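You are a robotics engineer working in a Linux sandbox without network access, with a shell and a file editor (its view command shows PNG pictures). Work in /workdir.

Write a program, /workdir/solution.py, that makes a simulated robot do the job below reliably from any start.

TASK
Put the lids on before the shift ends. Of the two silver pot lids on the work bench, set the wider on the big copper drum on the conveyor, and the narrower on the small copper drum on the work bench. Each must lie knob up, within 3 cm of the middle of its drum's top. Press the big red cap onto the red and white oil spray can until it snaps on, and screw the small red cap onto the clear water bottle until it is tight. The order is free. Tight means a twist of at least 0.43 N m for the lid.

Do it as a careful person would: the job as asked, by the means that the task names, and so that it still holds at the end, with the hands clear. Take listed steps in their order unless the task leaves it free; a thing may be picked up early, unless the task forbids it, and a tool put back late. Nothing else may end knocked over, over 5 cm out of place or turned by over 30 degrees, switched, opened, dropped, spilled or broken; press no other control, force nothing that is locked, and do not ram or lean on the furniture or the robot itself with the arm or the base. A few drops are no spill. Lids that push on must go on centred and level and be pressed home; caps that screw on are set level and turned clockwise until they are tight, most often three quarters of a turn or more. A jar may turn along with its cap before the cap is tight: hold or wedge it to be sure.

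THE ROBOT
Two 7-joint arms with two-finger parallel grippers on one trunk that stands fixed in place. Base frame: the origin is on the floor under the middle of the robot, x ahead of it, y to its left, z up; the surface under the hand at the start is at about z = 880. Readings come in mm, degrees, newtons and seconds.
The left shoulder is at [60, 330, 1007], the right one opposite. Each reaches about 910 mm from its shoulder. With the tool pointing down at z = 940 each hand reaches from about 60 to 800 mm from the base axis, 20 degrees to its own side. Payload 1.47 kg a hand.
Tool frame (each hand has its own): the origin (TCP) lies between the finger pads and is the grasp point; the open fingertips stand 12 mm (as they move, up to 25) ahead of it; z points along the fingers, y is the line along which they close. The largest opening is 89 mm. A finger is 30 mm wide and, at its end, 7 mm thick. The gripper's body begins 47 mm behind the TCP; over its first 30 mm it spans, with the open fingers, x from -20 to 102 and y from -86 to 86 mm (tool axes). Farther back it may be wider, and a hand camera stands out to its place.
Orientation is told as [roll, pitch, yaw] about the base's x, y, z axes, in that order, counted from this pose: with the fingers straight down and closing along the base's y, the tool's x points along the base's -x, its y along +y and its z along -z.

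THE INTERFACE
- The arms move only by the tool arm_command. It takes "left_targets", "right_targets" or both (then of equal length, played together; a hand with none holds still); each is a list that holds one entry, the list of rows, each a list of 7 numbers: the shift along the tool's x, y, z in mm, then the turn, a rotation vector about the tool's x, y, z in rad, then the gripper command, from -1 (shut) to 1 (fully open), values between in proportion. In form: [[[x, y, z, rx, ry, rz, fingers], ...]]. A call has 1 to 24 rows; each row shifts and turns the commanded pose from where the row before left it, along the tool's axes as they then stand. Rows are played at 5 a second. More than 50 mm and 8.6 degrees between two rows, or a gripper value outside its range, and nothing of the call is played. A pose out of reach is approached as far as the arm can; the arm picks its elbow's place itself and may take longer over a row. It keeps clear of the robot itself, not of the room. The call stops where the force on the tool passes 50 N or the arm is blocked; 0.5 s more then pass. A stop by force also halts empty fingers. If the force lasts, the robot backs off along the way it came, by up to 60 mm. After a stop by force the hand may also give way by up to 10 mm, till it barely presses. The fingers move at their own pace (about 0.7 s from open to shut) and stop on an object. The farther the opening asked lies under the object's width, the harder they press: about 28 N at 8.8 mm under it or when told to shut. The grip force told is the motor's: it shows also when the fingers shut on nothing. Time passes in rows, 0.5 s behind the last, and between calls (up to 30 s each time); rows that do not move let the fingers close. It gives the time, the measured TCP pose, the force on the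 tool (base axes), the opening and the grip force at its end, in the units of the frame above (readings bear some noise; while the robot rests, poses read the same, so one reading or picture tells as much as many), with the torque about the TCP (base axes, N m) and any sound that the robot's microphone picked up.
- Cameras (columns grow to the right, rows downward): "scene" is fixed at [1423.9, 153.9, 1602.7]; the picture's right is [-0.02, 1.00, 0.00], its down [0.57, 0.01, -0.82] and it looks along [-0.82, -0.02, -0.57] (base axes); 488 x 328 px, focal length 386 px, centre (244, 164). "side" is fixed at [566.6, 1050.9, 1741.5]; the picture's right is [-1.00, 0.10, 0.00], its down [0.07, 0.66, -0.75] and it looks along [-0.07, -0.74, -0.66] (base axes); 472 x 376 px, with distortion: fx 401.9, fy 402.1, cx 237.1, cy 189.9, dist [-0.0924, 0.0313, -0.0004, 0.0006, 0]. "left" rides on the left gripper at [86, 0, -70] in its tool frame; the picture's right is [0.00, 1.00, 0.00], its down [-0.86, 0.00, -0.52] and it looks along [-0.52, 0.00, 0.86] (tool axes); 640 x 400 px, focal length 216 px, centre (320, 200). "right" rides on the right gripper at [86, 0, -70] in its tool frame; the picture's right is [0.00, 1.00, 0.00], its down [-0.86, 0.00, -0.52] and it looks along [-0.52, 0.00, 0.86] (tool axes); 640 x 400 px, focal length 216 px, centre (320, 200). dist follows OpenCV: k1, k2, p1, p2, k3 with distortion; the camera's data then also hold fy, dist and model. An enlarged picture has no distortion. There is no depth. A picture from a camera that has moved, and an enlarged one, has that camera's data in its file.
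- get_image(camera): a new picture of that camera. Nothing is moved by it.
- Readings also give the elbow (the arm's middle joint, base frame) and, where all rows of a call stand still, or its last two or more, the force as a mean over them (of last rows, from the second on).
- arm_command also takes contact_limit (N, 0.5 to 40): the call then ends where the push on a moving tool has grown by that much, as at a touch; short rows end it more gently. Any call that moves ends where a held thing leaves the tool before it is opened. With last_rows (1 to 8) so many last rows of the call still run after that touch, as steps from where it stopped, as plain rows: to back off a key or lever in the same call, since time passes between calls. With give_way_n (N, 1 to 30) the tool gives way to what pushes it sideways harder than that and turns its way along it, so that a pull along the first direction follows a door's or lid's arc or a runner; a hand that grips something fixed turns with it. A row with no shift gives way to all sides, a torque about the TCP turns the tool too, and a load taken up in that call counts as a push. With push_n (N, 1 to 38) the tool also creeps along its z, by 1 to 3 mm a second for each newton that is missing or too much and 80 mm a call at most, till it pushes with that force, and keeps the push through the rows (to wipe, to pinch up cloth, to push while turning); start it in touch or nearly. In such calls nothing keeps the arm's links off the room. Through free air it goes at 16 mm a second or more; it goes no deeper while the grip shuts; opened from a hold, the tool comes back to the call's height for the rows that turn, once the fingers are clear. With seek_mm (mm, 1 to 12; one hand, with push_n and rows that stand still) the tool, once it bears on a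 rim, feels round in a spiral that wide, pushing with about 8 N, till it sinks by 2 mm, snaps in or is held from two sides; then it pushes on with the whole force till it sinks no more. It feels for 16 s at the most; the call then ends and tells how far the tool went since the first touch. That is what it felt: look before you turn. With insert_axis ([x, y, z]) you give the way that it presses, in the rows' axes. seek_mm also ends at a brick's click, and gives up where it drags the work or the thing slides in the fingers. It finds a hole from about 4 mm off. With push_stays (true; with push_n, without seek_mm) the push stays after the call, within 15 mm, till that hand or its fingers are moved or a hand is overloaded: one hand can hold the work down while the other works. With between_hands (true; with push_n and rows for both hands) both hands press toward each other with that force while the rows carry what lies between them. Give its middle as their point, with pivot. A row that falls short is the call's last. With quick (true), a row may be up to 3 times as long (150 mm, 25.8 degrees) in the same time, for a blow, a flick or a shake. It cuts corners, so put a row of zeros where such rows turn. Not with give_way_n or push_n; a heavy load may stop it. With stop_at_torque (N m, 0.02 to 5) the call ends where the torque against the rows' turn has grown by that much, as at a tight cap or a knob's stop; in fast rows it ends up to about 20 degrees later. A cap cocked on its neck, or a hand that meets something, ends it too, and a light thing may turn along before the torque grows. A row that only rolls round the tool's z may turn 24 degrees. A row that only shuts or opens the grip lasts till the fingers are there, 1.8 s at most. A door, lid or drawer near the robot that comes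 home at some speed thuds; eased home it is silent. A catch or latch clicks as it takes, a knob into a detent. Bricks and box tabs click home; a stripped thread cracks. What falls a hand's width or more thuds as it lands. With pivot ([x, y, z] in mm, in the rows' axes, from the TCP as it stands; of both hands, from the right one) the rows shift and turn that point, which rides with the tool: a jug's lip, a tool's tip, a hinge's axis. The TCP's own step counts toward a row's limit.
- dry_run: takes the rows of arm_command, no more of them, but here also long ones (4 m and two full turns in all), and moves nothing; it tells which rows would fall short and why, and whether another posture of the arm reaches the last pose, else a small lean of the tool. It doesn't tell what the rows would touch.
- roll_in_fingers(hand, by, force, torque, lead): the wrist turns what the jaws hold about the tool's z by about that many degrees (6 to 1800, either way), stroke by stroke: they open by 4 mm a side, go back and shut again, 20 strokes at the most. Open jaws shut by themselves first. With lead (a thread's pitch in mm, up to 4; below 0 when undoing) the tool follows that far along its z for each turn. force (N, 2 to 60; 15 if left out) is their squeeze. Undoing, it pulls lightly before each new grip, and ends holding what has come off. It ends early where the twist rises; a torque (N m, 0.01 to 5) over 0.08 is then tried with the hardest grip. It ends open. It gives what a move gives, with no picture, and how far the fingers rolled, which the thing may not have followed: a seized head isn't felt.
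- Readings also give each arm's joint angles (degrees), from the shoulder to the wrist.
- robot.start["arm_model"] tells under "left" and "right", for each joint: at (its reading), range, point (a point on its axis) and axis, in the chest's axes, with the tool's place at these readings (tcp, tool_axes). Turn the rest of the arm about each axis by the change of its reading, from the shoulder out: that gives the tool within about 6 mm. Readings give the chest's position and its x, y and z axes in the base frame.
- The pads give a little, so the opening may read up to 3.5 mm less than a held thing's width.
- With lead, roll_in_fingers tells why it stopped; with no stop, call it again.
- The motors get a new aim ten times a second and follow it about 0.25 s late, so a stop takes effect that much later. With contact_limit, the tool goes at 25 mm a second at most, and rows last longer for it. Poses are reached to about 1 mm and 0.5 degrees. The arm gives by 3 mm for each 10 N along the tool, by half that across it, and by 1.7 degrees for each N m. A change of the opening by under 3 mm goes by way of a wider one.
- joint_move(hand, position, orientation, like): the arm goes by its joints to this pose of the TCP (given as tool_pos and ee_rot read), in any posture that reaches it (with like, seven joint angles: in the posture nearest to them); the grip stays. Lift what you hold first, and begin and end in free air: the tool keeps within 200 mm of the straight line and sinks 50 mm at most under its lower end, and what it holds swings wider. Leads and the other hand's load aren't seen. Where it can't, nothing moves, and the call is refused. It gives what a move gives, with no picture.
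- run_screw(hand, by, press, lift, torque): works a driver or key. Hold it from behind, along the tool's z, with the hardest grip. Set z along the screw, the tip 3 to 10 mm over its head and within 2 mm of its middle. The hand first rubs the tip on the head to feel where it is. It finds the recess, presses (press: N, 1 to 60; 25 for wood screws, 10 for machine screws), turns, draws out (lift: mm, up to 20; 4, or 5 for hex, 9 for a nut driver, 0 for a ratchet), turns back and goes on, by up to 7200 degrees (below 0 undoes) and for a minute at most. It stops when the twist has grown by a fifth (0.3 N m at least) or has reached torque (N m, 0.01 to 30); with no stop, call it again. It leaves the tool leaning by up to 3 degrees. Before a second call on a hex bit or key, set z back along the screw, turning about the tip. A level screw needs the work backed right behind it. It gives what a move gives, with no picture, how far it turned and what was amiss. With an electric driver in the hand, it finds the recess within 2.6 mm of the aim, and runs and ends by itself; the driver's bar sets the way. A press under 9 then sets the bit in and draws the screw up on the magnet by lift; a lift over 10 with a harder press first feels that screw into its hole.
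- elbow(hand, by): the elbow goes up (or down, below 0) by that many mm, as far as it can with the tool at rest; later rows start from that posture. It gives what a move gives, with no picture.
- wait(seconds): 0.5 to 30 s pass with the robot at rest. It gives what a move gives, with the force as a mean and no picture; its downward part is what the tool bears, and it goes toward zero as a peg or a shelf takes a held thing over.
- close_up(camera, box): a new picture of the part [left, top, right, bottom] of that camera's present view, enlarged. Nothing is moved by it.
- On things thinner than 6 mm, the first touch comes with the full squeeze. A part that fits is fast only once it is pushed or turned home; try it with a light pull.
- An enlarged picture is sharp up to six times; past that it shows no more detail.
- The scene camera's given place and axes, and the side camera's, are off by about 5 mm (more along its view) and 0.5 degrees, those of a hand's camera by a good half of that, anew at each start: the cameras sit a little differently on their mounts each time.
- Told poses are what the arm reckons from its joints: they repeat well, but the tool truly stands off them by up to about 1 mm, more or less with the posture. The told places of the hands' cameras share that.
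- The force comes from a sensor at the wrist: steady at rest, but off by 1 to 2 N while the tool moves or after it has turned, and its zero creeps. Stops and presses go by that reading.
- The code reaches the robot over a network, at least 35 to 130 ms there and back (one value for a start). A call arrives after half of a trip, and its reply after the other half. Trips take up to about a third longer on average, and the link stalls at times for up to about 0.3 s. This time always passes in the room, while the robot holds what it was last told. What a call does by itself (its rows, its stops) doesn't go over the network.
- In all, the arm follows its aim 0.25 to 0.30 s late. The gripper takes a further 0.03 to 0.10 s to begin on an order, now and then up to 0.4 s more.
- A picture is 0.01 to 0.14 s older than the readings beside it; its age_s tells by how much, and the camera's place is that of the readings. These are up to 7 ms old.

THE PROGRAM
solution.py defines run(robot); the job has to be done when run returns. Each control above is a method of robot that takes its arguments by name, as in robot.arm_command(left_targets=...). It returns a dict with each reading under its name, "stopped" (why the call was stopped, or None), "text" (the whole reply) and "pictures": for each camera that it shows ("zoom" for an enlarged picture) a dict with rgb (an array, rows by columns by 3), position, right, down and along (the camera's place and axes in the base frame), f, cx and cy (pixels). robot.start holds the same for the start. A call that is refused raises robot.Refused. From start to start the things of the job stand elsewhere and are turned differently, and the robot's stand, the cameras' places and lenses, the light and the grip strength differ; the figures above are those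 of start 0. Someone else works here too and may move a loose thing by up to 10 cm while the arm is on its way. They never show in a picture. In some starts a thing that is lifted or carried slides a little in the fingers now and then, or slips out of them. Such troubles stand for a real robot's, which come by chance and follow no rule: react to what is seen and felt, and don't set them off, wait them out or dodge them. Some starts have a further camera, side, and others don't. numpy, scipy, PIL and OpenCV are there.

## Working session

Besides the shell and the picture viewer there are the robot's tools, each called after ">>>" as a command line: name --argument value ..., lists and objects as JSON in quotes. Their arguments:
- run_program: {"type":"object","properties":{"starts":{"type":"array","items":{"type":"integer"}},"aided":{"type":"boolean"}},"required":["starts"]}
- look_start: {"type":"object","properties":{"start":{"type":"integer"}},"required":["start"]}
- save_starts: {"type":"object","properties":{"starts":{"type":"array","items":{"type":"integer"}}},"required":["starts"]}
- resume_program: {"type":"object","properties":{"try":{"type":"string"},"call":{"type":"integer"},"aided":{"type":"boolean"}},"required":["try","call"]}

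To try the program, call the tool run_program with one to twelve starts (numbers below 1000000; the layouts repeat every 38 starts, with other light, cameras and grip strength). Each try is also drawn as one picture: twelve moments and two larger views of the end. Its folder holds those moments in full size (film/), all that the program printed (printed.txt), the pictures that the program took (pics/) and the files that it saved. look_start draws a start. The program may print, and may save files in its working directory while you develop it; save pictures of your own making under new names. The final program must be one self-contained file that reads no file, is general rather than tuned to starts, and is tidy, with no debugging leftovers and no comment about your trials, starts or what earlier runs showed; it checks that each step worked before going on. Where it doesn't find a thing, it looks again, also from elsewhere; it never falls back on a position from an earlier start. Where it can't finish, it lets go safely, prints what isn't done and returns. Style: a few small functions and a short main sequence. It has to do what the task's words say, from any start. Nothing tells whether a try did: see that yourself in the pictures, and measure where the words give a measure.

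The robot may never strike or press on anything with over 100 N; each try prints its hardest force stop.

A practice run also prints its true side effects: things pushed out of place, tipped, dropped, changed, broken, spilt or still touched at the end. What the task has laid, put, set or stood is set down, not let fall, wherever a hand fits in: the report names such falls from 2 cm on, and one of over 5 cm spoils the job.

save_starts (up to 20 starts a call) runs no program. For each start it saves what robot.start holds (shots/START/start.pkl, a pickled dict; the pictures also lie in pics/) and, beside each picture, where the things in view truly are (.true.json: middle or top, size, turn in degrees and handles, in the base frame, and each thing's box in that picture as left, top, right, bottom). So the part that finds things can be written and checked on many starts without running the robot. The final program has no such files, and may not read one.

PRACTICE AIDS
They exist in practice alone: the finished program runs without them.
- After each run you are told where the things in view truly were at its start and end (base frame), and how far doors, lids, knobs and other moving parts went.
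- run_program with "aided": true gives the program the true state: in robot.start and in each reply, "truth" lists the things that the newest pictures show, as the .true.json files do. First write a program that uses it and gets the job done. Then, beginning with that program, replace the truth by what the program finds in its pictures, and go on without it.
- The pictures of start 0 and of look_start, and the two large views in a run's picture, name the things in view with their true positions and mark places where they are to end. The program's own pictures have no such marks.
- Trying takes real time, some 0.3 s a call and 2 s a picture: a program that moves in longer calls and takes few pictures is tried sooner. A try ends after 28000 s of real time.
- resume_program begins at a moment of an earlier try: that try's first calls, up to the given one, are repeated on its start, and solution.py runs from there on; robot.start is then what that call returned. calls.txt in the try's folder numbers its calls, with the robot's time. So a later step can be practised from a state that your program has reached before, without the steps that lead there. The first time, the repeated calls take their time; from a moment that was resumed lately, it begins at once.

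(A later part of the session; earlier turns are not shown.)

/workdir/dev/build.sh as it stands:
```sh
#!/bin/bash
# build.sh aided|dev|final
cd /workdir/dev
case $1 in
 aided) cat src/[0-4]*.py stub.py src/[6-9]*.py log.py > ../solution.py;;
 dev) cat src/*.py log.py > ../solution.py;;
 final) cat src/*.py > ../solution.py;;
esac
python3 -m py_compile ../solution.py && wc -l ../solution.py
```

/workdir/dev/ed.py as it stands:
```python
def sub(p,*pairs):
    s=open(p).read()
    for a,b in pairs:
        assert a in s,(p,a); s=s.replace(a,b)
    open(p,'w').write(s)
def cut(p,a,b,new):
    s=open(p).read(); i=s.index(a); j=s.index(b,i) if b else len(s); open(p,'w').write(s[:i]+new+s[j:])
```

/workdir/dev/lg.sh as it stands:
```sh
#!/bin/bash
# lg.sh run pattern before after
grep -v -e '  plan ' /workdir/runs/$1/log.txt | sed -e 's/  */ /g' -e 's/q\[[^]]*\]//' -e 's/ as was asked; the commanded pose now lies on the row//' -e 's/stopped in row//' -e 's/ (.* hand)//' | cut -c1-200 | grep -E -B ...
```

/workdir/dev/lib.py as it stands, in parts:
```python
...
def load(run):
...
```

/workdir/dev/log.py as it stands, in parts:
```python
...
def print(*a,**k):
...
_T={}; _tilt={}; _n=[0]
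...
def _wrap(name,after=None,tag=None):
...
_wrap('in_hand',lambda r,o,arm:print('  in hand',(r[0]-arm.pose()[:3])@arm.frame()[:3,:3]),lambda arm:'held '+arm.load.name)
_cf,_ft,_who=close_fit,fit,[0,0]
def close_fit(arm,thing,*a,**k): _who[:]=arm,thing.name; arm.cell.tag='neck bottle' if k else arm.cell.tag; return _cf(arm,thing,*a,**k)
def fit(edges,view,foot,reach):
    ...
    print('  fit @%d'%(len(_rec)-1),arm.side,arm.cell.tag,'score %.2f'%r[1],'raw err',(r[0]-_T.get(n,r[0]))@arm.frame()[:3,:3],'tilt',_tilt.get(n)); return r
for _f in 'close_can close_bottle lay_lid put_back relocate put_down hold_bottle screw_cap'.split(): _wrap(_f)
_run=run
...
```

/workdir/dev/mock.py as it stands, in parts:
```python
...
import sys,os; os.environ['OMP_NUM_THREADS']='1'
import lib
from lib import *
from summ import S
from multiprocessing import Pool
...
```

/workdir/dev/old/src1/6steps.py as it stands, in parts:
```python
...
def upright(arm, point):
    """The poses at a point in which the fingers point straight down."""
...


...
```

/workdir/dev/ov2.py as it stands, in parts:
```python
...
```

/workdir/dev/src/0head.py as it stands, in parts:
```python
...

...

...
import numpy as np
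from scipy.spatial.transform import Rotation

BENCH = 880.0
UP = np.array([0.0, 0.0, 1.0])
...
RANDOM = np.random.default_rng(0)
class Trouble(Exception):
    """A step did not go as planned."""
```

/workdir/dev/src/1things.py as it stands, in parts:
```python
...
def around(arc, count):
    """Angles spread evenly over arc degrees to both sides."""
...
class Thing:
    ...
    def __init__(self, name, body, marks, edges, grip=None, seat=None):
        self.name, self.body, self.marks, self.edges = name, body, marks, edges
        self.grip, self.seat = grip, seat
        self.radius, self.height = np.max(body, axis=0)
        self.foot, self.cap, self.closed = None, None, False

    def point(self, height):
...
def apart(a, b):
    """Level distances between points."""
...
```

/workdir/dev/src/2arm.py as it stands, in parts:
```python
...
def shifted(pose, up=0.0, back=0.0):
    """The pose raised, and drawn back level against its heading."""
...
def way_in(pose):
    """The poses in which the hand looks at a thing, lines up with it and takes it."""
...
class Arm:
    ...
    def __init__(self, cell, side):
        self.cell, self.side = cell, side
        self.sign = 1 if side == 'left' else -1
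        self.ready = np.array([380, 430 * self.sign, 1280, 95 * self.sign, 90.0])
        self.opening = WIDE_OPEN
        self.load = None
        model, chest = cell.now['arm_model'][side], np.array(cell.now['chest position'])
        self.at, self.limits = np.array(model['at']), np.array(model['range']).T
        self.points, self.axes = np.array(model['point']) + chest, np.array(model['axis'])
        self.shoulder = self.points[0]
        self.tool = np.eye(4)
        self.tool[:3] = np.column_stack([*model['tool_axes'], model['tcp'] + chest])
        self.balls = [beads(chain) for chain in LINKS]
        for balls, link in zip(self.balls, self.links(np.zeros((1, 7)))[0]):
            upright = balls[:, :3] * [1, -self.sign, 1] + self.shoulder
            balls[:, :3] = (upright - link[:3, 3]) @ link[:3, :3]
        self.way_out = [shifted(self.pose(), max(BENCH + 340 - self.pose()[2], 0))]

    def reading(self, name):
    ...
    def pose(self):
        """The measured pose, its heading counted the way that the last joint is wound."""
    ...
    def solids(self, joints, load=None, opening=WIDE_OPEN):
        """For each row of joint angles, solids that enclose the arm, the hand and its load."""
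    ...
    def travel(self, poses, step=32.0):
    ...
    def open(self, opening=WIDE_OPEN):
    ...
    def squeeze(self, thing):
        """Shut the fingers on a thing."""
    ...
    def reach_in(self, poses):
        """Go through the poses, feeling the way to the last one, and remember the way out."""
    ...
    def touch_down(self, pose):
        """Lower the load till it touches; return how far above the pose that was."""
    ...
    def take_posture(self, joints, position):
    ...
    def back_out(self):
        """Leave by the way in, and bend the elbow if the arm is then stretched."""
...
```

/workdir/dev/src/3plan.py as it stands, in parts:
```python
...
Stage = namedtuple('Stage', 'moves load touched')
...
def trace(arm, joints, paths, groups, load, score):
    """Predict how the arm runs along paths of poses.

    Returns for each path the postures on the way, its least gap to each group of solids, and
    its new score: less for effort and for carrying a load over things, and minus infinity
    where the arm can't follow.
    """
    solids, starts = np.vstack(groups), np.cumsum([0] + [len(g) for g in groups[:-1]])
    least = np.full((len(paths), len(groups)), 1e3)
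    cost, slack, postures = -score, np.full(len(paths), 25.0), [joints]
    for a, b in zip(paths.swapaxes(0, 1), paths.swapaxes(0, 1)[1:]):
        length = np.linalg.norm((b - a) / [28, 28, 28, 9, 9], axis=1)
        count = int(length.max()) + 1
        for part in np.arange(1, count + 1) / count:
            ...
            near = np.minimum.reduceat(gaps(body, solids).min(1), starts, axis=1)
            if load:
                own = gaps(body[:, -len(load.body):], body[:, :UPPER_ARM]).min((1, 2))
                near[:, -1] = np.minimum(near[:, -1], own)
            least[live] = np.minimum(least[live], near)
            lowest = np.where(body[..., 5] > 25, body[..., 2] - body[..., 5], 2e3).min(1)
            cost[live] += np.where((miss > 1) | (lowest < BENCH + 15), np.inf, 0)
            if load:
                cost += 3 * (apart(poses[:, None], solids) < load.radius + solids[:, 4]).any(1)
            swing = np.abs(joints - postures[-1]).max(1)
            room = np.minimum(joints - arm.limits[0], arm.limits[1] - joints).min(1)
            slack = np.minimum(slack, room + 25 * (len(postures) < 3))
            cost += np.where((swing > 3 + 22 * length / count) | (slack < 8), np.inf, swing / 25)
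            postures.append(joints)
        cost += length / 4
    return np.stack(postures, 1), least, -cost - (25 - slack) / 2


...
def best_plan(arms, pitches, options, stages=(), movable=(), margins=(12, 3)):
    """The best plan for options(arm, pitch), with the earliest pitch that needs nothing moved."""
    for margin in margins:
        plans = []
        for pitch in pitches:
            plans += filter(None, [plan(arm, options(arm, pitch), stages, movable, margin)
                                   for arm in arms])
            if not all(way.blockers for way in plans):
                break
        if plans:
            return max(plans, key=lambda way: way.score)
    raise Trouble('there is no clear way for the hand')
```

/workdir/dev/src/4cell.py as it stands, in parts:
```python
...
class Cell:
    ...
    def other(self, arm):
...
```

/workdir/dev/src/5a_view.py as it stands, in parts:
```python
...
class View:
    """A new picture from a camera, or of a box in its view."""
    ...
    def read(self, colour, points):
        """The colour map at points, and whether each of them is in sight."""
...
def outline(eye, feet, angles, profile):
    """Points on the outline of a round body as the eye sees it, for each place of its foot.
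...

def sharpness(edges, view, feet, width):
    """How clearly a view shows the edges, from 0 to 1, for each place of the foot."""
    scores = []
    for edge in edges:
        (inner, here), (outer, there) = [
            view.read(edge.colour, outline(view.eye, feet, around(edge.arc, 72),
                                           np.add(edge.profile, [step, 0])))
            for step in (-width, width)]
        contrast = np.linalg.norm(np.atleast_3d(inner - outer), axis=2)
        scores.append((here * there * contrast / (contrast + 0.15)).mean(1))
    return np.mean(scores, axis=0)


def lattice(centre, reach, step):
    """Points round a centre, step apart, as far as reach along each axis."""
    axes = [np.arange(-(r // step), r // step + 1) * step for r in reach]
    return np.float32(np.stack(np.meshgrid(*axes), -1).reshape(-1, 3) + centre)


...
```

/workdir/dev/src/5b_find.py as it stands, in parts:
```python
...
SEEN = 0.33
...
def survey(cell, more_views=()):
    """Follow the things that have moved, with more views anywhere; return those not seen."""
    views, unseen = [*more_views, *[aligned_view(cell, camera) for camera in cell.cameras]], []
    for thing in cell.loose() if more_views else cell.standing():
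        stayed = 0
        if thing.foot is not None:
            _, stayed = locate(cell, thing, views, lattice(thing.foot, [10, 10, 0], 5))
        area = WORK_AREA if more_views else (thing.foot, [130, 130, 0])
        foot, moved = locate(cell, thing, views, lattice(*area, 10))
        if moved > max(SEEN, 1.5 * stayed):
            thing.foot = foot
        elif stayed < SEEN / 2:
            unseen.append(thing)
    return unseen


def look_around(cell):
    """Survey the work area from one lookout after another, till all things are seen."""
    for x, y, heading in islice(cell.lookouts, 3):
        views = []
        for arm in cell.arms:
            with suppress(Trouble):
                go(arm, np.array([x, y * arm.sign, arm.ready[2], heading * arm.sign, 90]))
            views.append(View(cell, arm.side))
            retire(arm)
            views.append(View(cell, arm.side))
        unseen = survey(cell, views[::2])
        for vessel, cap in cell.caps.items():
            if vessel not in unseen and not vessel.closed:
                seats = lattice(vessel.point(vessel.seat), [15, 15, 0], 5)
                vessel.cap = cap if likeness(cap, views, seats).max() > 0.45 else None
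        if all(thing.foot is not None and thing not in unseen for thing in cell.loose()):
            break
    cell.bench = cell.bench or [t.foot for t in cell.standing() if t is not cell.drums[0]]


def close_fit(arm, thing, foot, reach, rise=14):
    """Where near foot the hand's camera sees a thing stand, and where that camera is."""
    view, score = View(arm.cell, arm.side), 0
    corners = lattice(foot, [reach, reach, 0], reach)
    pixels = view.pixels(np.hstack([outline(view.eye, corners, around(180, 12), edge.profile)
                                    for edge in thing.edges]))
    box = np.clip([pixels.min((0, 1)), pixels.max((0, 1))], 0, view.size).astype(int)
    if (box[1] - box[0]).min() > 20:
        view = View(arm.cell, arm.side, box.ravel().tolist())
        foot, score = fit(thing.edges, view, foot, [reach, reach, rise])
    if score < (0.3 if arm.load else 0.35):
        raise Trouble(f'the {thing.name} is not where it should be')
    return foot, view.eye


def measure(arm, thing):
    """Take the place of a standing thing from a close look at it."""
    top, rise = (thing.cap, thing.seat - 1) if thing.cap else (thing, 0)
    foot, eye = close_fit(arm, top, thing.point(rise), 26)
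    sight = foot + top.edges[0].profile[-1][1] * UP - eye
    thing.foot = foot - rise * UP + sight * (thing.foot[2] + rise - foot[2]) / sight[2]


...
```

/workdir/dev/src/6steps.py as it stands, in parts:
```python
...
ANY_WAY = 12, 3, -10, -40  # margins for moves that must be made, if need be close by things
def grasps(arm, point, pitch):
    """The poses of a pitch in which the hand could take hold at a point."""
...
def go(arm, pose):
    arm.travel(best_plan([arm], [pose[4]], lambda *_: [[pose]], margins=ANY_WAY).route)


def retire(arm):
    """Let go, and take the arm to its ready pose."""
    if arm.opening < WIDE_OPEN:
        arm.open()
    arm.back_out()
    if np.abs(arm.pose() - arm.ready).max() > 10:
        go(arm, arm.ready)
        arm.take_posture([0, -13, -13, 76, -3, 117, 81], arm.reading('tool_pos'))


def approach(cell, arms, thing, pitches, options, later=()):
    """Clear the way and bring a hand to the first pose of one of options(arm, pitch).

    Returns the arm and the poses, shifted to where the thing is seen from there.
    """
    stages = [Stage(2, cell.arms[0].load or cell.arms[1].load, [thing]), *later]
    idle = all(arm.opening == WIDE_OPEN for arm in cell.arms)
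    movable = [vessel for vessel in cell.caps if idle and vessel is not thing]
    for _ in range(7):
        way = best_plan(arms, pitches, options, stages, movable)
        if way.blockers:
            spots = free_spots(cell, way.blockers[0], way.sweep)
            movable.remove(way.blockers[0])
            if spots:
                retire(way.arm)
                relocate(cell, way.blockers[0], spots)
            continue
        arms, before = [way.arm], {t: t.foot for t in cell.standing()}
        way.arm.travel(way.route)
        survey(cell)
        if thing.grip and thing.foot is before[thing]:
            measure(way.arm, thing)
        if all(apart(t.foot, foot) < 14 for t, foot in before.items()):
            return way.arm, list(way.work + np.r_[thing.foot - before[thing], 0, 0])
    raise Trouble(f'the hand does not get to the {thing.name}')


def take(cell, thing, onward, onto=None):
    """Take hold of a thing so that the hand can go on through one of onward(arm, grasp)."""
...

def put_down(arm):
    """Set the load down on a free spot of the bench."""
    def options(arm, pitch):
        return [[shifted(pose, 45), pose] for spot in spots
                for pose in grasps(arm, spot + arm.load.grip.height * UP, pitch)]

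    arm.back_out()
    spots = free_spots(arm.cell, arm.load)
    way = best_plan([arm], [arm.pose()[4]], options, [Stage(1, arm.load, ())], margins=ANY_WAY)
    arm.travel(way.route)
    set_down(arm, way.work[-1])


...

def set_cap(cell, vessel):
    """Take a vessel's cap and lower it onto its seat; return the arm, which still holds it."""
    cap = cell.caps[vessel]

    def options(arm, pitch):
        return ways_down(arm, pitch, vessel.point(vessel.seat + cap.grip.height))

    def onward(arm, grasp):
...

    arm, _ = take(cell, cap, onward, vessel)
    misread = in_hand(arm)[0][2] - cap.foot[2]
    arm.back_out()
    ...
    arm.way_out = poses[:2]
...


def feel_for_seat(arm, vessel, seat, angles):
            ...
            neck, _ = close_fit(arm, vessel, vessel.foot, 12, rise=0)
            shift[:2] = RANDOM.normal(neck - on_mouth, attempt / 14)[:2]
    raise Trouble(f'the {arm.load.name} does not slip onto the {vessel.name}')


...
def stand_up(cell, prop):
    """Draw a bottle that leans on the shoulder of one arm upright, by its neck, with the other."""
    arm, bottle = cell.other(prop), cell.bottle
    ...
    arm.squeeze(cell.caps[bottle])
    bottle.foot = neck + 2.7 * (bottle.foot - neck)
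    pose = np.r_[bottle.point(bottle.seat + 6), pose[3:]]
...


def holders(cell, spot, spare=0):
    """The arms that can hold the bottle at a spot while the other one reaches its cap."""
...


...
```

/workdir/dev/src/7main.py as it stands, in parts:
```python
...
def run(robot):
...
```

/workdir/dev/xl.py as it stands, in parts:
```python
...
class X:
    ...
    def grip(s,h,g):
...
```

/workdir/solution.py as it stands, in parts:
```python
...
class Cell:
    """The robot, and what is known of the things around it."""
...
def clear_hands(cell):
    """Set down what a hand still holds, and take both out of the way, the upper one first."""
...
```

```bash
cd /workdir/dev && python3 - <<'E'
from ed import *
cut('src/6steps.py','    bottle.foot = neck + 2.7','def holders(','''    upright = pose + [68, 0, 4, 0, -20]
    arm.travel([shifted(pose, 15), shifted(upright, 15)], 5)
    arm.touch_down(upright)
    bottle.foot, arm.way_out = np.r_[upright[:2], BENCH], [shifted(upright, 45, 25)]


''')
sub('src/6steps.py',
('"""Draw a bottle that leans on the shoulder of one arm upright, by its neck, with the other."""','"""Take a bottle that leans on the shoulder of one arm by its neck, and set it upright."""'),
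('''    arm.travel(best_plan([arm], [pose[4]], lambda *_: [[pose]], margins=ANY_WAY).route)
''','''    """Take the hand to a pose; where no clear way is found, first back along its trail."""
    while arm.trail:
        with suppress(NoWay):
            return arm.travel(best_plan([arm], [pose[4]], lambda *_: [[pose]]).route)
        arm.travel([arm.trail.pop()])
    return arm.travel(best_plan([arm], [pose[4]], lambda *_: [[pose]], margins=ANY_WAY).route)
'''),
('''arm.reading('tool_pos'))
''','''arm.reading('tool_pos'))
    arm.trail = []
'''),
('''        way.arm.travel(way.route)
        survey''','''        way.arm.travel(way.route)
        way.arm.trail += list(way.route)
        survey'''),
("attempt / 14)","min(attempt / 8, 1))"))
sub('src/2arm.py',("        self.load = None\n        model","        self.load, self.trail = None, []\n        model"))
sub('src/0head.py',('''planned."""
''','''planned."""


class NoWay(Trouble):
    """No clear way was found for a hand."""
'''))
sub('src/3plan.py',("raise Trouble('there is no","raise NoWay('there is no"),
('''                cost += 3 * (apart(poses[:, None], solids) < load.radius + solids[:, 4]).any(1)
''','''                over = (apart(poses[:, None], solids) < load.radius + solids[:, 4]).any(1)
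                cost += (3 * over + (poses[:, 2] - BENCH) / 150) * length / count
'''),
("for effort and for carrying a load over things, and minus infinity\n    where","for effort and for carrying a load high or over things, and minus\n    infinity where"))
sub('src/5b_find.py',('''            unseen.append(thing)
''','''            unseen.append(thing)
            if thing.foot is None and moved > 0.6 * SEEN:
                thing.foot = foot
'''))
E
./build.sh dev; OMP_NUM_THREADS=1 python3 ov2.py 4 250 021_start125:13,29,71,217,15,31 021_start114:40,38 2>&1 | tail -3; ./lg.sh 021_start114 'fit.*small cap' | head -3
```

```text
1167 ../solution.py
    r=rec[i]; v=view(c,r); t=next(t for t in c.things if r['tag'].endswith(t.name))
                             ~~~~^^^^^^^^^^^^^^^^^^^^^^^^^^^^^^^^^^^^^^^^^^^^^^^^^^
StopIteration
 fit @37 right measure small cap score 0.65 raw err [ 0.8 0.2 -4.9] tilt 0
--
 fit @39 right held small cap score 0.45 raw err [ 1.3 0.4 -5.1] tilt 0
```

```bash
cd /workdir/dev; OMP_NUM_THREADS=1 python3 ov2.py 4 250 021_start125:13,29,71,217,15,31 021_start114:37,39 2>&1 | tail -1
```

```text
39 [640 400] [0. 0. 0.]
```

View /workdir/dev/v.jpg

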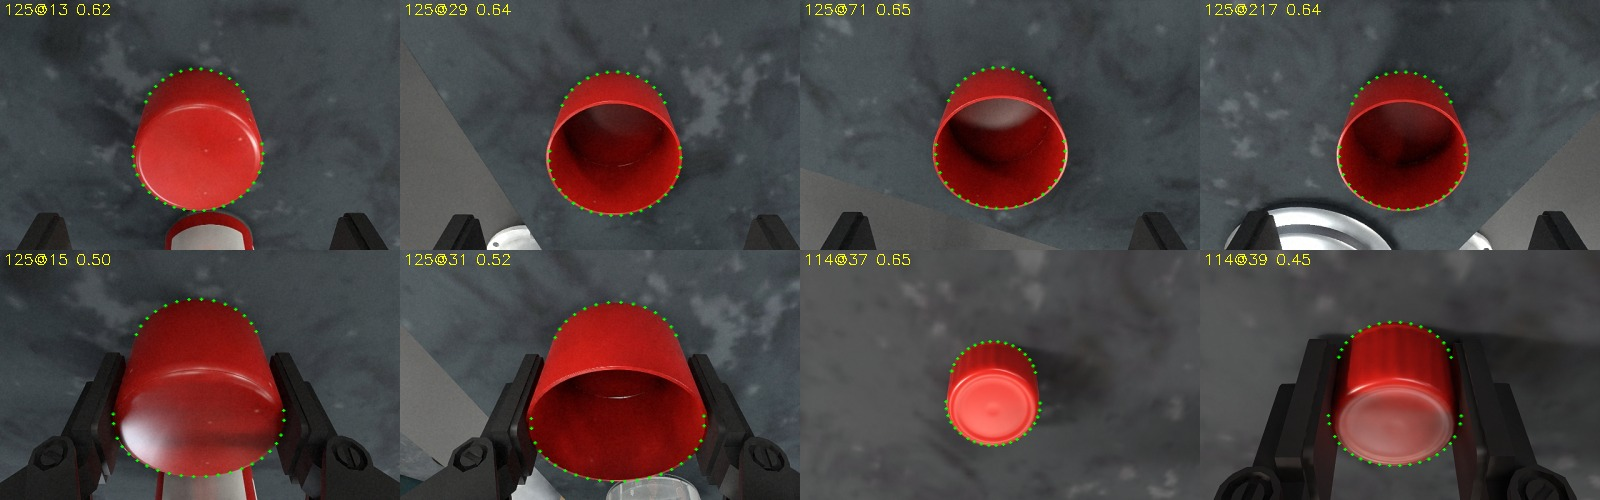

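```bash
cd /workdir/dev && python3 - <<'E'
from ed import *
open('src/5b_find.py','a').write('''def attitude(arm, cap):
    """Find a cap that may have tumbled.

    Returns the heading of its axis if it lies on its side, and whether its top is a dark hollow.
    """
    view, turn, matches = View(arm.cell, arm.side), np.radians(around(180, 24)), {}
    ring = cap.radius * np.c_[np.cos(turn), np.sin(turn), 0 * turn]
    rims = np.vstack([ring - cap.height / 2 * UP, ring + cap.height / 2 * UP])
    feet = lattice(cap.foot, [36, 36, 0], 1.5)
    for axis in [None, *range(0, 180, 6)]:
        tipped = Rotation.from_euler('yz', [0, 0] if axis is None else [90, axis], degrees=True)
        points = tipped.apply(rims)
        red, _ = view.read('red', feet[:, None] + points - points[:, 2].min() * UP)
        matches[axis] = np.minimum(red, 0.3).mean(1)
    axis = max(matches, key=lambda axis: matches[axis].max())
    cap.foot = np.float64(feet[matches[axis].argmax()])
    wall = outline(view.eye, cap.foot[None], around(50, 9), [(cap.radius, cap.height / 2)])
    top, wall = [np.median(view.read('any', points)[0][..., 0])
                 for points in (cap.point(cap.height) + 0.6 * ring[None], wall)]
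    attitude.dbg = top / wall, matches[None].max(), max(matches[a].max() for a in range(0,180,6))
    return axis, top < wall


''')
sub('src/1things.py',("self.foot, self.cap, self.closed = None, None, False","self.foot, self.cap, self.closed, self.upright = None, None, False, True"))
sub('src/6steps.py',
('''def put_down(arm):
    """Set the load down on a free spot of the bench."""''','''def put_down(arm, pitch):
    """Set the load down on a free spot of the bench, with the hand at this pitch."""'''),
("best_plan([arm], [arm.pose()[4]], options, [Stage(1","best_plan([arm], [pitch], options, [Stage(1"),
('''    arm.back_out()
    measure(arm, thing)
''','''    arm.back_out()
    if thing.upright:
        measure(arm, thing)
'''),
('''def set_cap(''','''def tip_over(cell, cap, heading):
    """Unless a cap stands mouth down, give it a quarter turn, onward if it has had one.

    Takes and returns the heading in which its closed end is thought to point.
    """
    def options(arm, pitch):
        poses = grasps(arm, cap.point(cap.grip.height), pitch)
        if axis is not None:
            ahead = heading + (axis - heading + 90) % 180 - 90
            poses = [np.r_[poses[0][:3], ahead + turn, pitch] for turn in (-360, 0, 360)]
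        return [way_in(pose) for pose in poses]

    axis = None
    way = best_plan(cell.arms, cap.grip.pitches, options)
    way.arm.travel(way.route)
    axis, hollow = attitude(way.arm, cap)
    retire(way.arm)
    cap.upright = axis is None and not hollow
    if not cap.upright:
        arm, poses = approach(cell, cell.arms, cap, [90], options)
        arm.reach_in(poses)
        arm.squeeze(cap)
        arm.load = cap
        put_down(arm, 18)
        heading = arm.pose()[3]
        retire(arm)
    return heading


def set_cap('''),
('''    arm, _ = take(cell, cap, onward, vessel)
''','''    heading = RANDOM.uniform(-180, 180)
    for _ in range(5):
        if not cap.upright:
            heading = tip_over(cell, cap, heading)
    arm, _ = take(cell, cap, onward, vessel)
    cap.upright = False
'''),
("if thing.grip and thing.foot is before[thing]:","if thing.grip and thing.upright and thing.foot is before[thing]:"))
sub('src/7main.py',("put_down(arm)","put_down(arm, arm.pose()[4])"))
sub('log.py',("put_down hold_bottle","put_down tip_over stand_up hold_bottle"),
("_cf,_ft,_who=","_wrap('attitude',lambda r,o,arm,t:print('  attitude @%d'%(len(_rec)-1),t.name,r,np.round(getattr(_att,'dbg',0),3).tolist(),'err',t.foot-_T.get(t.name,t.foot),'tilt',_tilt.get(t.name)),lambda arm,t:'attitude '+t.name); _att=attitude\n_cf,_ft,_who="))
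E
cat > t29.py <<'E'
from lib import *
from multiprocessing import Pool
def one(run):
    c,rec=load(run); o=[]
    for i,r in enumerate(rec[:-1]):
        if r['tag'] in('measure big cap','measure small cap') and not r['zoom'] and 'fit' in rec[i+1] and rec[i+1]['fit'][0][2]<890:
            v=view(c,r); t=next(t for t in c.things if r['tag'].endswith(t.name)); t.foot=rec[i+1]['fit'][0]
            a=attitude(c.arms[r['cam']=='right'],t); o.append((t.name,round(float(attitude.dbg[0]),2),round(float(attitude.dbg[1]-attitude.dbg[2]),3),a[0],f'{run[9:]}@{i}'))
    return o
with Pool(2) as p: O=sum(p.map(one,sorted(r for r in os.listdir('/workdir/runs') if r[:3] in sys.argv[1].split(','))),[])
for n in 'big cap','small cap':
    P=[o[1:] for o in O if o[0]==n]; print(n,len(P),sorted(P,key=lambda o:o[0])[:11],'\n  ',sorted(P,key=lambda o:o[1])[:5])
E
OMP_NUM_THREADS=1 python3 t29.py 018,019,020,021
```

```text
big cap 44 [(0.27, 0.005, None, '96@10'), (0.3, 0.003, None, '97@12'), (0.59, 0.063, None, '125@216'), (0.61, 0.054, None, '125@28'), (0.62, 0.063, None, '125@174'), (0.64, 0.062, None, '125@230'), (0.65, 0.011, None, '125@290'), (0.7, 0.059, None, '125@70'), (1.07, 0.012, None, '101@10'), (1.26, 0.043, None, '148@12'), (1.32, 0.021, None, '110@10')] 
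   [(1.86, -0.022, 174, '108@10'), (1.43, -0.008, 114, '98@10'), (1.84, -0.007, 174, '94@12'), (1.4, -0.006, 156, '122@18'), (1.43, -0.006, 156, '160@28')]
small cap 42 [(1.48, 0.017, None, '148@36'), (1.52, 0.033, None, '118@36'), (1.53, 0.016, None, '110@31'), (1.54, 0.013, None, '102@31'), (1.55, 0.002, None, '111@31'), (1.59, 0.04, None, '84@38'), (1.59, 0.01, None, '113@36'), (1.73, 0.01, None, '120@36'), (1.76, 0.027, None, '101@31'), (1.83, 0.044, None, '84@29'), (1.86, 0.011, None, '114@36')] 
   [(2.45, -0.009, 0, '99@29'), (4.97, -0.001, 6, '93@29'), (1.55, 0.002, None, '111@31'), (2.49, 0.005, None, '90@29'), (3.48, 0.005, None, '126@31')]
```

```bash
cd /workdir/dev && OMP_NUM_THREADS=1 python3 ov2.py 4 220 018_start96:11 018_start97:13 019_start101:11 019_start108:11 018_start98:11 018_start99:30 018_start93:30 021_start125:291 2>&1 | tail -1
```

```text
291 [640 400] [0. 0. 0.]
```

View /workdir/dev/v.jpg

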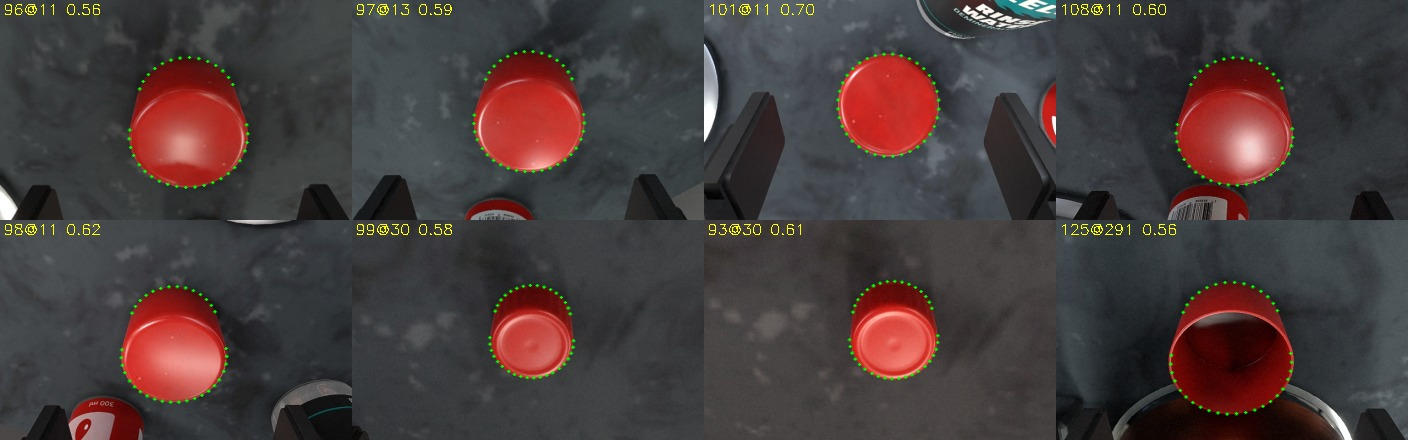

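```bash
cd /workdir/dev && python3 - <<'E'
from ed import *
cut('src/5b_find.py','    view, turn, matches =',None,'''    view, turn, matches = View(arm.cell, arm.side), np.radians(around(180, 36)), {}
    ring = np.c_[np.cos(turn), np.sin(turn), 0 * turn]
    rims = np.vstack([cap.radius * ring + end * cap.height * UP for end in (-0.5, 0.5)])
    feet, sight = lattice(cap.foot, [25, 25, 0], 1), cap.foot - view.eye
    outward = ring[:, :2] @ null_space([sight]).T
    for axis in [None, *range(0, 180, 6)]:
        tipped = Rotation.from_euler('yz', [0, 0] if axis is None else [90, axis], degrees=True)
        points = tipped.apply(rims) - tipped.apply(rims)[:, 2].min() * UP
        spread = outward @ points.T / ((sight + points) @ sight)
        edge = feet[:, None] + points[spread.argmax(1)]
        matches[axis] = clearness(view, 'any', edge - 1.5 * outward, edge + 1.5 * outward)
    axis = max(matches, key=lambda axis: matches[axis].max())
    cap.foot = np.float64(feet[matches[axis].argmax()])
    wall = outline(view.eye, cap.foot[None], around(50, 9), [(cap.radius, cap.height / 2)])
    top, wall = [np.median(view.read('any', points)[0][..., 0])
                 for points in (cap.point(cap.height) + 0.6 * cap.radius * ring[None], wall)]
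    attitude.dbg = top / wall, matches[None].max(), max(matches[a].max() for a in range(0,180,6))
    return axis, top < 0.9 * wall


''')
cut('src/5a_view.py','def sharpness(','def lattice(','''def clearness(view, colour, inner, outer):
    """How much a view differs between rows of inner and of outer points, from 0 to 1."""
    (inner, here), (outer, there) = view.read(colour, inner), view.read(colour, outer)
    contrast = np.linalg.norm(np.atleast_3d(inner - outer), axis=2)
    return (here * there * contrast / (contrast + 0.15)).mean(1)


def sharpness(edges, view, feet, width):
    """How clearly a view shows the edges, from 0 to 1, for each place of the foot."""
    def beside(edge, step):
        return outline(view.eye, feet, around(edge.arc, 72), np.add(edge.profile, [step, 0]))

    return np.mean([clearness(view, edge.colour, beside(edge, -width), beside(edge, width))
                    for edge in edges], axis=0)


''')
sub('src/0head.py',("from scipy.sp","from scipy.linalg import null_space\nfrom scipy.sp"))
E
OMP_NUM_THREADS=1 python3 t29.py 018,019,020,021
cat > x_tip.py <<'E'

def _run(robot):
    cell=Cell(robot); clear_hands(cell); look_around(cell)
    global attitude
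    real=attitude
    for cap in list(cell.caps.values())[::-1]:
        h=0
        for k in range(5):
            attitude=(lambda a,c:(real(a,c)[0],True)) if k<4 else real
            cap.upright=False
            try: h=tip_over(cell,cap,h)
            except Trouble as t: print('Looking',t); clear_hands(cell); look_around(cell)
E
sed -i 's/    attitude.dbg =/    View.dbg =/' src/5b_find.py; sed -i 's/attitude.dbg/View.dbg/g' t29.py; sed -i "s/getattr(_att,'dbg',0)/np.float64(getattr(View,'dbg',0))/" log.py; ./build.sh dev; cat x_tip.py >> ../solution.py
```

```text
big cap 44 [(0.61, 0.179, None, '125@28'), (0.61, 0.189, None, '125@230'), (0.62, 0.193, None, '125@174'), (0.62, 0.037, None, '125@216'), (0.63, -0.093, 90, '98@10'), (0.66, 0.15, None, '125@290'), (0.68, -0.001, 156, '108@10'), (0.72, 0.178, None, '125@70'), (1.26, 0.207, None, '148@12'), (1.34, 0.181, None, '110@10'), (1.37, 0.115, None, '109@10')] 
   [(0.63, -0.093, 90, '98@10'), (4.06, -0.065, 6, '99@10'), (4.29, -0.048, 78, '121@12'), (3.69, -0.026, 156, '96@10'), (4.37, -0.013, 138, '160@28')]
small cap 42 [(1.43, 0.075, None, '148@36'), (1.54, 0.092, None, '102@31'), (1.54, 0.087, None, '110@31'), (1.55, 0.044, None, '111@31'), (1.6, 0.224, None, '84@29'), (1.61, 0.052, None, '113@36'), (1.67, 0.163, None, '118@36'), (1.74, 0.115, None, '101@31'), (1.77, 0.111, None, '120@36'), (1.8, 0.217, None, '84@38'), (1.96, 0.053, None, '114@36')] 
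   [(2.49, 0.035, None, '90@29'), (1.55, 0.044, None, '111@31'), (2.41, 0.046, None, '112@36'), (2.36, 0.047, None, '115@36'), (2.61, 0.05, None, '99@29')]
1232 ../solution.py
```

>>> run_program --starts '[115,116]' --aided true

```text
start 115: the program crashed; ended at 21 s after 6 calls; force stops 0; side effects: none; picture: runs/022_start115/film.png
truly, at the start (base frame, mm): metal lid middle [633.0, 80.0, 911.0], turned -90.0 degrees; second copper drum top top [922.0, 166.0, 1024.0], turned -168.0 degrees; small pot lid middle [310.0, 305.0, 911.0], turned 88.0 degrees; drum small top top [565.0, 301.0, 1000.0], turned -126.0 degrees; penetrating oil can middle [396.0, 117.0, 961.0], turned 119.0 degrees; rinse water bottle middle [415.0, -224.0, 1001.0], turned -36.0 degrees
truly, at the end (base frame, mm): metal lid middle [633.0, 80.0, 911.0], turned -90.0 degrees; second copper drum top top [922.0, 166.0, 1024.0], turned -168.0 degrees; small pot lid middle [310.0, 305.0, 911.0], turned 88.0 degrees; drum small top top [565.0, 301.0, 1000.0], turned -126.0 degrees; penetrating oil can middle [396.0, 117.0, 961.0], turned 119.0 degrees; rinse water bottle middle [415.0, -224.0, 1001.0], turned -36.0 degrees; small copper drum middle [565.0, 301.0, 940.0], turned -86.0 degrees
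Traceback (most recent call last):
  File "solution.py", line 477, in call
    reply = getattr(self.robot, name)(**arguments)
Refused: it found no way there; nothing moved

The above exception was the direct cause of the following exception:

Traceback (most recent call last):
  File "solution.py", line 1229, in run
    try: _run(robot)
         ~~~~^^^^^^^
  File "solution.py", line 1235, in _run
    cell=Cell(robot); clear_hands(cell); look_around(cell)
                      ~~~~~~~~~~~^^^^^^
  File "solution.py", line 1136, in clear_hands
    retire(arm)
    ~~~~~~^^^^^
  File "solution.py", line 775, in retire
    arm.take_posture([0, -13, -13, 76, -3, 117, 81], arm.reading('tool_pos'))
    ~~~~~~~~~~~~~~~~^^^^^^^^^^^^^^^^^^^^^^^^^^^^^^^^^^^^^^^^^^^^^^^^^^^^^^^^^
  File "solution.py", line 334, in take_posture
    self.cell.call('joint_move', hand=self.side, position=position.tolist(),
    ~~~~~~~~~~~~~~^^^^^^^^^^^^^^^^^^^^^^^^^^^^^^^^^^^^^^^^^^^^^^^^^^^^^^^^^^
  File "solution.py", line 1187, in _logged
    _n[0]+=1; r=_call(self,name,**a)
                ~~~~~^^^^^^^^^^^^^^^
  File "solution.py", line 479, in call
    raise Trouble(f'{name} was refused: {refusal}') from refusal
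<run_path>.Trouble: joint_move was refused: it found no way there; nothing moved

start 116: the program ran to its end; ended at 913 s after 600 calls; force stops 0; side effects: water bottle/cap on the floor; picture: runs/022_start116/film.png
truly, at the start (base frame, mm): metal lid middle [604.0, -40.0, 911.0], turned 169.0 degrees; second copper drum top top [930.0, -160.0, 1024.0], turned 69.0 degrees; small pot lid middle [330.0, 288.0, 911.0], turned -68.0 degrees; drum small top top [568.0, 248.0, 1000.0], turned 45.0 degrees; penetrating oil can middle [339.0, -17.0, 961.0], turned -175.0 degrees; rinse water bottle middle [412.0, -324.0, 1001.0], turned -127.0 degrees; small copper drum middle [568.0, 248.0, 940.0], turned 85.0 degrees; lid middle [600.0, -230.0, 891.0], turned -90.0 degrees; lid middle [380.0, -120.0, 903.0], turned -90.0 degrees
truly, at the end (base frame, mm): metal lid middle [604.0, -40.0, 911.0], turned 169.0 degrees; second copper drum top top [930.0, -160.0, 1024.0], turned 69.0 degrees; small pot lid middle [330.0, 288.0, 911.0], turned -68.0 degrees; drum small top top [568.0, 248.0, 1000.0], turned 45.0 degrees; penetrating oil can middle [346.0, 12.0, 961.0], turned -175.0 degrees; rinse water bottle middle [412.0, -324.0, 1001.0], turned -127.0 degrees; small copper drum middle [568.0, 248.0, 940.0], turned 85.0 degrees; bolt middle [488.0, 550.0, 889.0], turned -90.0 degrees; sanding block middle [570.0, 470.0, 895.0], turned -10.0 degrees
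```

```bash
cd /workdir/dev && grep '#' ../runs/022_start115/log.txt | sed -e 's/  */ /g' | cut -c1-140; ./lg.sh 022_start116 'attitude|Looking|tip_over|TRULY' | grep -v -e '^--' | cut -c1-130 | head -40; ./lg.sh 022_start116 'put_down' 3 13 | head -18 | cut -c1-120
```

```text
 #1 [5] arm l [ 313.8 301.9 1300.8 -39.4 79.4] F[0.4 0.5 1.8] Mz-0.02 gap 88.7 q[ 14 -32 -7 89 2 113 -30] 
 #2 [10] arm l [ 379.9 430. 1279.6 94.7 89.9] F[0.6 0.2 1.1] Mz0.0 gap 88.7 q[-19 -13 1 76 0 116 77] 
 #3 [11] joi l [ 379.9 429.9 1279.6 94.8 89.9] F[0.4 0.1 0.9] Mz0.0 gap 88.7 q[ -4 -13 -10 76 -3 116 80] 
 #4 [16] arm r [ 439.7 -460.2 1290.6 48.8 94.9] F[0.5 0.1 0.3] Mz0.01 gap 88.7 q[ 36 13 -70 52 9 124 -77] 
 #5 [21] arm r [ 379.1 -431.3 1280.2 -95. 90.1] F[0.2 0.4 0.5] Mz0.0 gap 88.7 q[ 64 36 -133 73 34 128 43] 
== tip_over small cap 
 attitude @8 small cap (None, np.False_) [2.762, 0.666, 0.616] err [0.5 0.6 0. ] tilt 0
== tip_over small cap 
 TRULY shifted small cap [ 600. -230. 880.] [553.0, -203.0, 897.0] tilt 90
 attitude @13 small cap (114, np.False_) [2.883, 0.595, 0.618] err [-0.2 1.2 5. ] tilt 90
== tip_over small cap 
 attitude @18 small cap (None, np.True_) [0.766, 0.604, 0.603] err [2.7 1.1 0. ] tilt 180
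Looking the small cap is not in the fingers
== tip_over small cap 
 attitude @47 small cap (108, np.False_) [0.934, 0.162, 0.285] err [-114.2 301.4 0. ] tilt 180
Looking the fingers have no proper hold on the small cap
== tip_over small cap 
 attitude @76 small cap (156, np.True_) [0.833, 0.178, 0.248] err [-136.2 325.4 0. ] tilt 180
Looking the fingers have no proper hold on the small cap
== tip_over big cap 
 attitude @105 big cap (None, np.False_) [1.841, 0.642, 0.508] err [1.1 0.8 0. ] tilt 0
== tip_over big cap 
 TRULY shifted big cap [ 380. -120. 880.] [397.0, -171.0, 913.0] tilt 90
 attitude @110 big cap (174, np.False_) [1.381, 0.424, 0.657] err [-1.5 -3.2 4. ] tilt 90
== tip_over big cap 
 attitude @115 big cap (None, np.True_) [0.536, 0.602, 0.486] err [37.8 14. 4. ] tilt 90
== tip_over big cap 
 attitude @120 big cap (48, np.False_) [2.496, 0.479, 0.636] err [-1.1 0.8 6. ] tilt 90
 TRULY shifted spray can [339. -17. 880.] [444.0, 50.0, 961.0] tilt 0
Looking the big cap is not in the fingers
== tip_over big cap 
 attitude @157 big cap (None, np.True_) [0.48, 0.58, 0.488] err [-1.2 1. 0. ] tilt 180
 TRULY shifted spray can [444. 50. 880.] [346.0, 12.0, 961.0] tilt 0
 #41 [70] arm r [ 601.1 -229. 957.2 -94.4 90. ] F[-0.2 0.3 0.5] Mz-0.01 gap 88.9  
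 #42 [73] arm r [ 599.5 -229.3 904.1 -94.4 90.2] F[-0.1 -0.1 0. ] Mz0.0 gap 88.9  4 
 #43 [75] arm r [ 599.6 -228.9 904.8 -94.4 90.2] F[-0. -0. 0.3] Mz-0.01 gap 33.9  
== put_down right 
 #44 [76] arm r [ 599.6 -228.9 955.7 -94.4 90.2] F[ 0.3 -0.1 -0.1] Mz0.0 gap 33.9  
 #45 [77] arm r [ 601.1 -229.6 981. -94.4 89.7] F[ 0.1 -0.2 -0.1] Mz0.0 gap 33.9  
 #46 [79] arm r [ 556.9 -237.8 1070.9 -94.4 89.7] F[ 0. -0.2 0. ] Mz0.0 gap 33.9  
 #47 [83] arm r [ 462.6 -186. 1119.1 14.2 53.5] F[-0.4 0.1 0.2] Mz-0.02 gap 33.9  
 #48 [87] arm r [ 562.7 -209.2 1070.5 114.3 18.1] F[-0.2 0.3 -0.3] Mz-0.02 gap 33.9  
 #49 [88] arm r [ 560.9 -208.6 951.3 114.4 17.9] F[-0.3 0.3 0.1] Mz-0.02 gap 33.9  
 #50 [90] arm r [ 562.8 -208.7 926.1 114.4 17.9] F[0. 0.2 0.1] Mz0.01 gap 33.9  4 
 #51 [93] arm r [ 563.1 -208.9 906.7 113.8 18.2] F[ 0.3 -0.2 1.2] Mz0.02 gap 33.9  3  12: TOUCH 
 #52 [94] arm r [ 563. -208.9 906.8 113.8 18.1] F[ 0. -0.2 1.2] Mz0.0 gap 88.5  
 #53 [96] arm r [ 566. -219.9 951.1 114.3 18.2] F[ 0.1 -0.4 0. ] Mz-0.01 gap 88.5  
 #54 [97] arm r [ 586.2 -263.2 1015.7 114.4 18.2] F[-0.3 0. -0.4] Mz-0.03 gap 88.5  
 #55 [100] arm r [ 586.9 -264.4 1159.7 114.3 18.2] F[ 0. 0.2 -0.5] Mz0.0 gap 88.5  
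 #56 [102] arm r [ 541.1 -315.1 1223.5 54.6 50.2] F[ 0.2 -0.4 0.1] Mz0.02 gap 88.5  
--
```

```bash
cd /workdir/dev && ./lg.sh 022_start116 'not in the fingers' 5 0 | cut -c1-120; python3 - <<'E'
from ed import *
sub('src/5b_find.py',("clearness(view, 'any', edge - 1.5 * outward, edge + 1.5 * outward)","clearness(view, 'copper', edge - W0 * outward, edge + W1 * outward)"),("top < 0.9 * wall","top < wall"))
sub('t29.py',("from lib import *","import lib\nfrom lib import *\nlib.W0,lib.W1=map(float,sys.argv[2:4])"),
("        if r['tag'] in(","""        if r['tag'].startswith('attitude'):
            v=view(c,r); t=next(t for t in c.things if r['tag'].endswith(t.name)); t.foot=r['feet'][t.name]; a=attitude(c.arms[r['cam']=='right'],t); print(i,a[0],np.float64(View.dbg).round(2),end='; ',flush=True)
        if r['tag'] in("""),("[:11]","[:0]"),("[:5]","[:3]"))
E
for w in "0.7 0.7" "0.3 1.2" "1 1.5"; do OMP_NUM_THREADS=1 python3 t29.py 018,021,022 $w 2>&1 | tail -4; done
```

```text
 #110 [193] arm r [ 524.1 -191.1 980. -88.7 89.7] F[ 0.1 -0.1 -0.2] Mz0.0 gap 33.9  
 #111 [196] arm r [ 524.3 -192.2 1200. -88.7 89.7] F[-0.1 -0.1 -0.2] Mz0.0 gap 33.9  
 #112 [198] arm r [ 470.9 -53.6 1201.1 -64.9 54.4] F[-0.2 0.2 0.4] Mz0.02 gap 33.9  
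 #113 [200] arm r [ 420.5 82.5 1198.7 -41.8 17.6] F[-0.6 0.1 1.3] Mz0.06 gap 33.2  ['heard: thud']
 #114 [201] arm r [ 419.8 83.4 1151.8 -41.7 17.9] F[-0.2 0.7 -1.2] Mz-0.04 gap 0.0   3: the held thing left the tool; th
Looking the small cap is not in the fingers
--
 #480 [743] arm l [ 422.2 -122.7 914. 48. 90.1] F[-0.1 0.5 0.1] Mz0.0 gap 64.8  
== put_down left 
 #481 [744] arm l [ 421.2 -121.9 963.9 48. 89.8] F[-0.3 0.2 -0.6] Mz0.0 gap 64.8  
 #482 [745] arm l [ 421.8 -122.8 989.4 48. 90. ] F[ 0.1 0.2 -0.5] Mz0.0 gap 64.8  
 #483 [748] arm l [ 451.9 -105.4 994.4 29.3 59.1] F[-0.4 0.5 -0.7] Mz-0.01 gap 0.0   6: the held thing left the tool; th
Looking the big cap is not in the fingers
8 18 [3.33 0.23 0.4 ]; 13 162 [2.23 0.26 0.43]; 18 96 [0.89 0.25 0.41]; 47 36 [0.93 0.   0.  ]; 76 120 [0.96 0.   0.  ]; 105 174 [1.93 0.26 0.28]; 110 168 [1.38 0.18 0.4 ]; 115 54 [0.58 0.22 0.27]; 120 42 [1.87 0.21 0.36]; 157 174 [0.51 0.23 0.31]; big cap 30 [] 
   [(1.66, -0.072, 138, '124@12'), (1.73, -0.069, 54, '114@12'), (0.63, -0.058, 144, '125@174')]
small cap 27 [] 
   [(1.8, -0.264, 138, '84@38'), (1.74, -0.253, 126, '84@29'), (2.06, -0.232, 24, '118@36')]
8 12 [3.33 0.26 0.47]; 13 168 [2.23 0.28 0.4 ]; 18 6 [0.77 0.26 0.46]; 47 90 [0.83 0.   0.  ]; 76 156 [0.86 0.   0.  ]; 105 None [1.94 0.31 0.29]; 110 168 [1.38 0.18 0.41]; 115 54 [0.58 0.24 0.29]; 120 42 [1.87 0.2  0.4 ]; 157 6 [0.52 0.25 0.32]; big cap 30 [] 
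   [(1.71, -0.091, 120, '98@10'), (0.72, -0.051, 168, '125@290'), (0.57, -0.05, 144, '125@28')]
small cap 27 [] 
   [(2.24, -0.228, 114, '114@36'), (2.98, -0.204, 0, '117@36'), (1.6, -0.201, 162, '84@29')]
8 18 [3.33 0.31 0.52]; 13 168 [2.23 0.34 0.51]; 18 6 [0.77 0.32 0.5 ]; 47 174 [0.94 0.   0.  ]; 76 162 [0.96 0.   0.  ]; 105 None [1.94 0.38 0.33]; 110 0 [1.44 0.27 0.47]; 115 54 [0.58 0.28 0.31]; 120 42 [2.09 0.28 0.45]; 157 6 [0.51 0.29 0.4 ]; big cap 30 [] 
   [(0.71, -0.053, 168, '125@290'), (1.62, -0.036, 174, '124@12'), (0.57, -0.022, 144, '125@28')]
small cap 27 [] 
   [(1.6, -0.258, 174, '84@29'), (1.8, -0.257, 138, '84@38'), (2.24, -0.218, 114, '114@36')]
```

```bash
cd /workdir/dev && python3 - <<'E'
from ed import *
cut('src/5b_find.py','def close_fit(','def measure(','''def close_view(arm, thing, foot, reach):
    """An enlarged view from the hand's camera of a thing that stands within reach of foot."""
    view, corners = View(arm.cell, arm.side), lattice(foot, [reach, reach, 0], reach)
    pixels = view.pixels(np.hstack([outline(view.eye, corners, around(180, 12), edge.profile)
                                    for edge in thing.edges]))
    box = np.clip([pixels.min((0, 1)), pixels.max((0, 1))], 0, view.size).astype(int)
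    if (box[1] - box[0]).min() < 20:
        raise Trouble(f'the {thing.name} is out of sight')
    return View(arm.cell, arm.side, box.ravel().tolist())


def close_fit(arm, thing, foot, reach, rise=14):
    """Where near foot the hand's camera sees a thing stand, and where that camera is."""
    view = close_view(arm, thing, foot, reach)
    foot, score = fit(thing.edges, view, foot, [reach, reach, rise])
    if score < (0.3 if arm.load else 0.35):
        raise Trouble(f'the {thing.name} is not where it should be')
    return foot, view.eye


''')
sub('src/5b_find.py',("view, turn, matches = View(arm.cell, arm.side),","view, turn, matches = close_view(arm, cap, cap.foot, 35),"),("'copper', edge","WC, edge"))
sub('src/6steps.py',('''        arm.take_posture([0''','''        with suppress(Trouble):
            arm.take_posture([0'''))
sub('t29.py',("lib.W0,","lib.WC=sys.argv[4]; lib.W0,"),("v=view(c,r); t=next(t for t in c.things if r['tag'].endswith(t.name)); t.foot=rec","v=view(c,rec[i+1]); lib.close_view=lambda *a:v; t=next(t for t in c.things if r['tag'].endswith(t.name)); t.foot=rec"),
("startswith('attitude'):\n            v=view(c,r);","startswith('attitude') and r['zoom']:\n            v=view(c,r); lib.close_view=lambda *a:v;"))
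E
for w in "1 1 copper" "0.7 1.5 copper" "1 1 any" "1 1 red"; do OMP_NUM_THREADS=1 python3 t29.py 018,021 $w 2>&1 | tail -4 | grep -v cap; done
```

```text
   [(1.66, -0.116, 120, '98@10'), (2.23, -0.052, 12, '99@10'), (2.3, -0.039, 162, '96@10')]
   [(1.9, -0.036, 114, '114@36'), (2.44, -0.031, 18, '115@36'), (2.74, -0.021, 174, '116@36')]
   [(1.65, -0.146, 120, '98@10'), (3.6, -0.069, 162, '99@10'), (3.54, -0.041, 162, '96@10')]
   [(4.19, -0.039, 78, '99@29'), (2.4, 0.029, None, '93@29'), (1.8, 0.044, None, '114@36')]
   [(3.7, -0.112, 6, '99@10'), (3.85, -0.092, 138, '160@28'), (3.26, -0.088, 156, '96@10')]
   [(4.15, -0.082, 168, '99@29'), (4.5, -0.041, 168, '93@29'), (4.43, -0.027, 162, '93@110')]
   [(1.65, -0.176, 120, '98@10'), (3.79, -0.093, 162, '99@10'), (3.54, -0.074, 162, '96@10')]
   [(2.33, 0.009, None, '99@29'), (1.8, 0.047, None, '114@36'), (2.57, 0.068, None, '116@36')]
```

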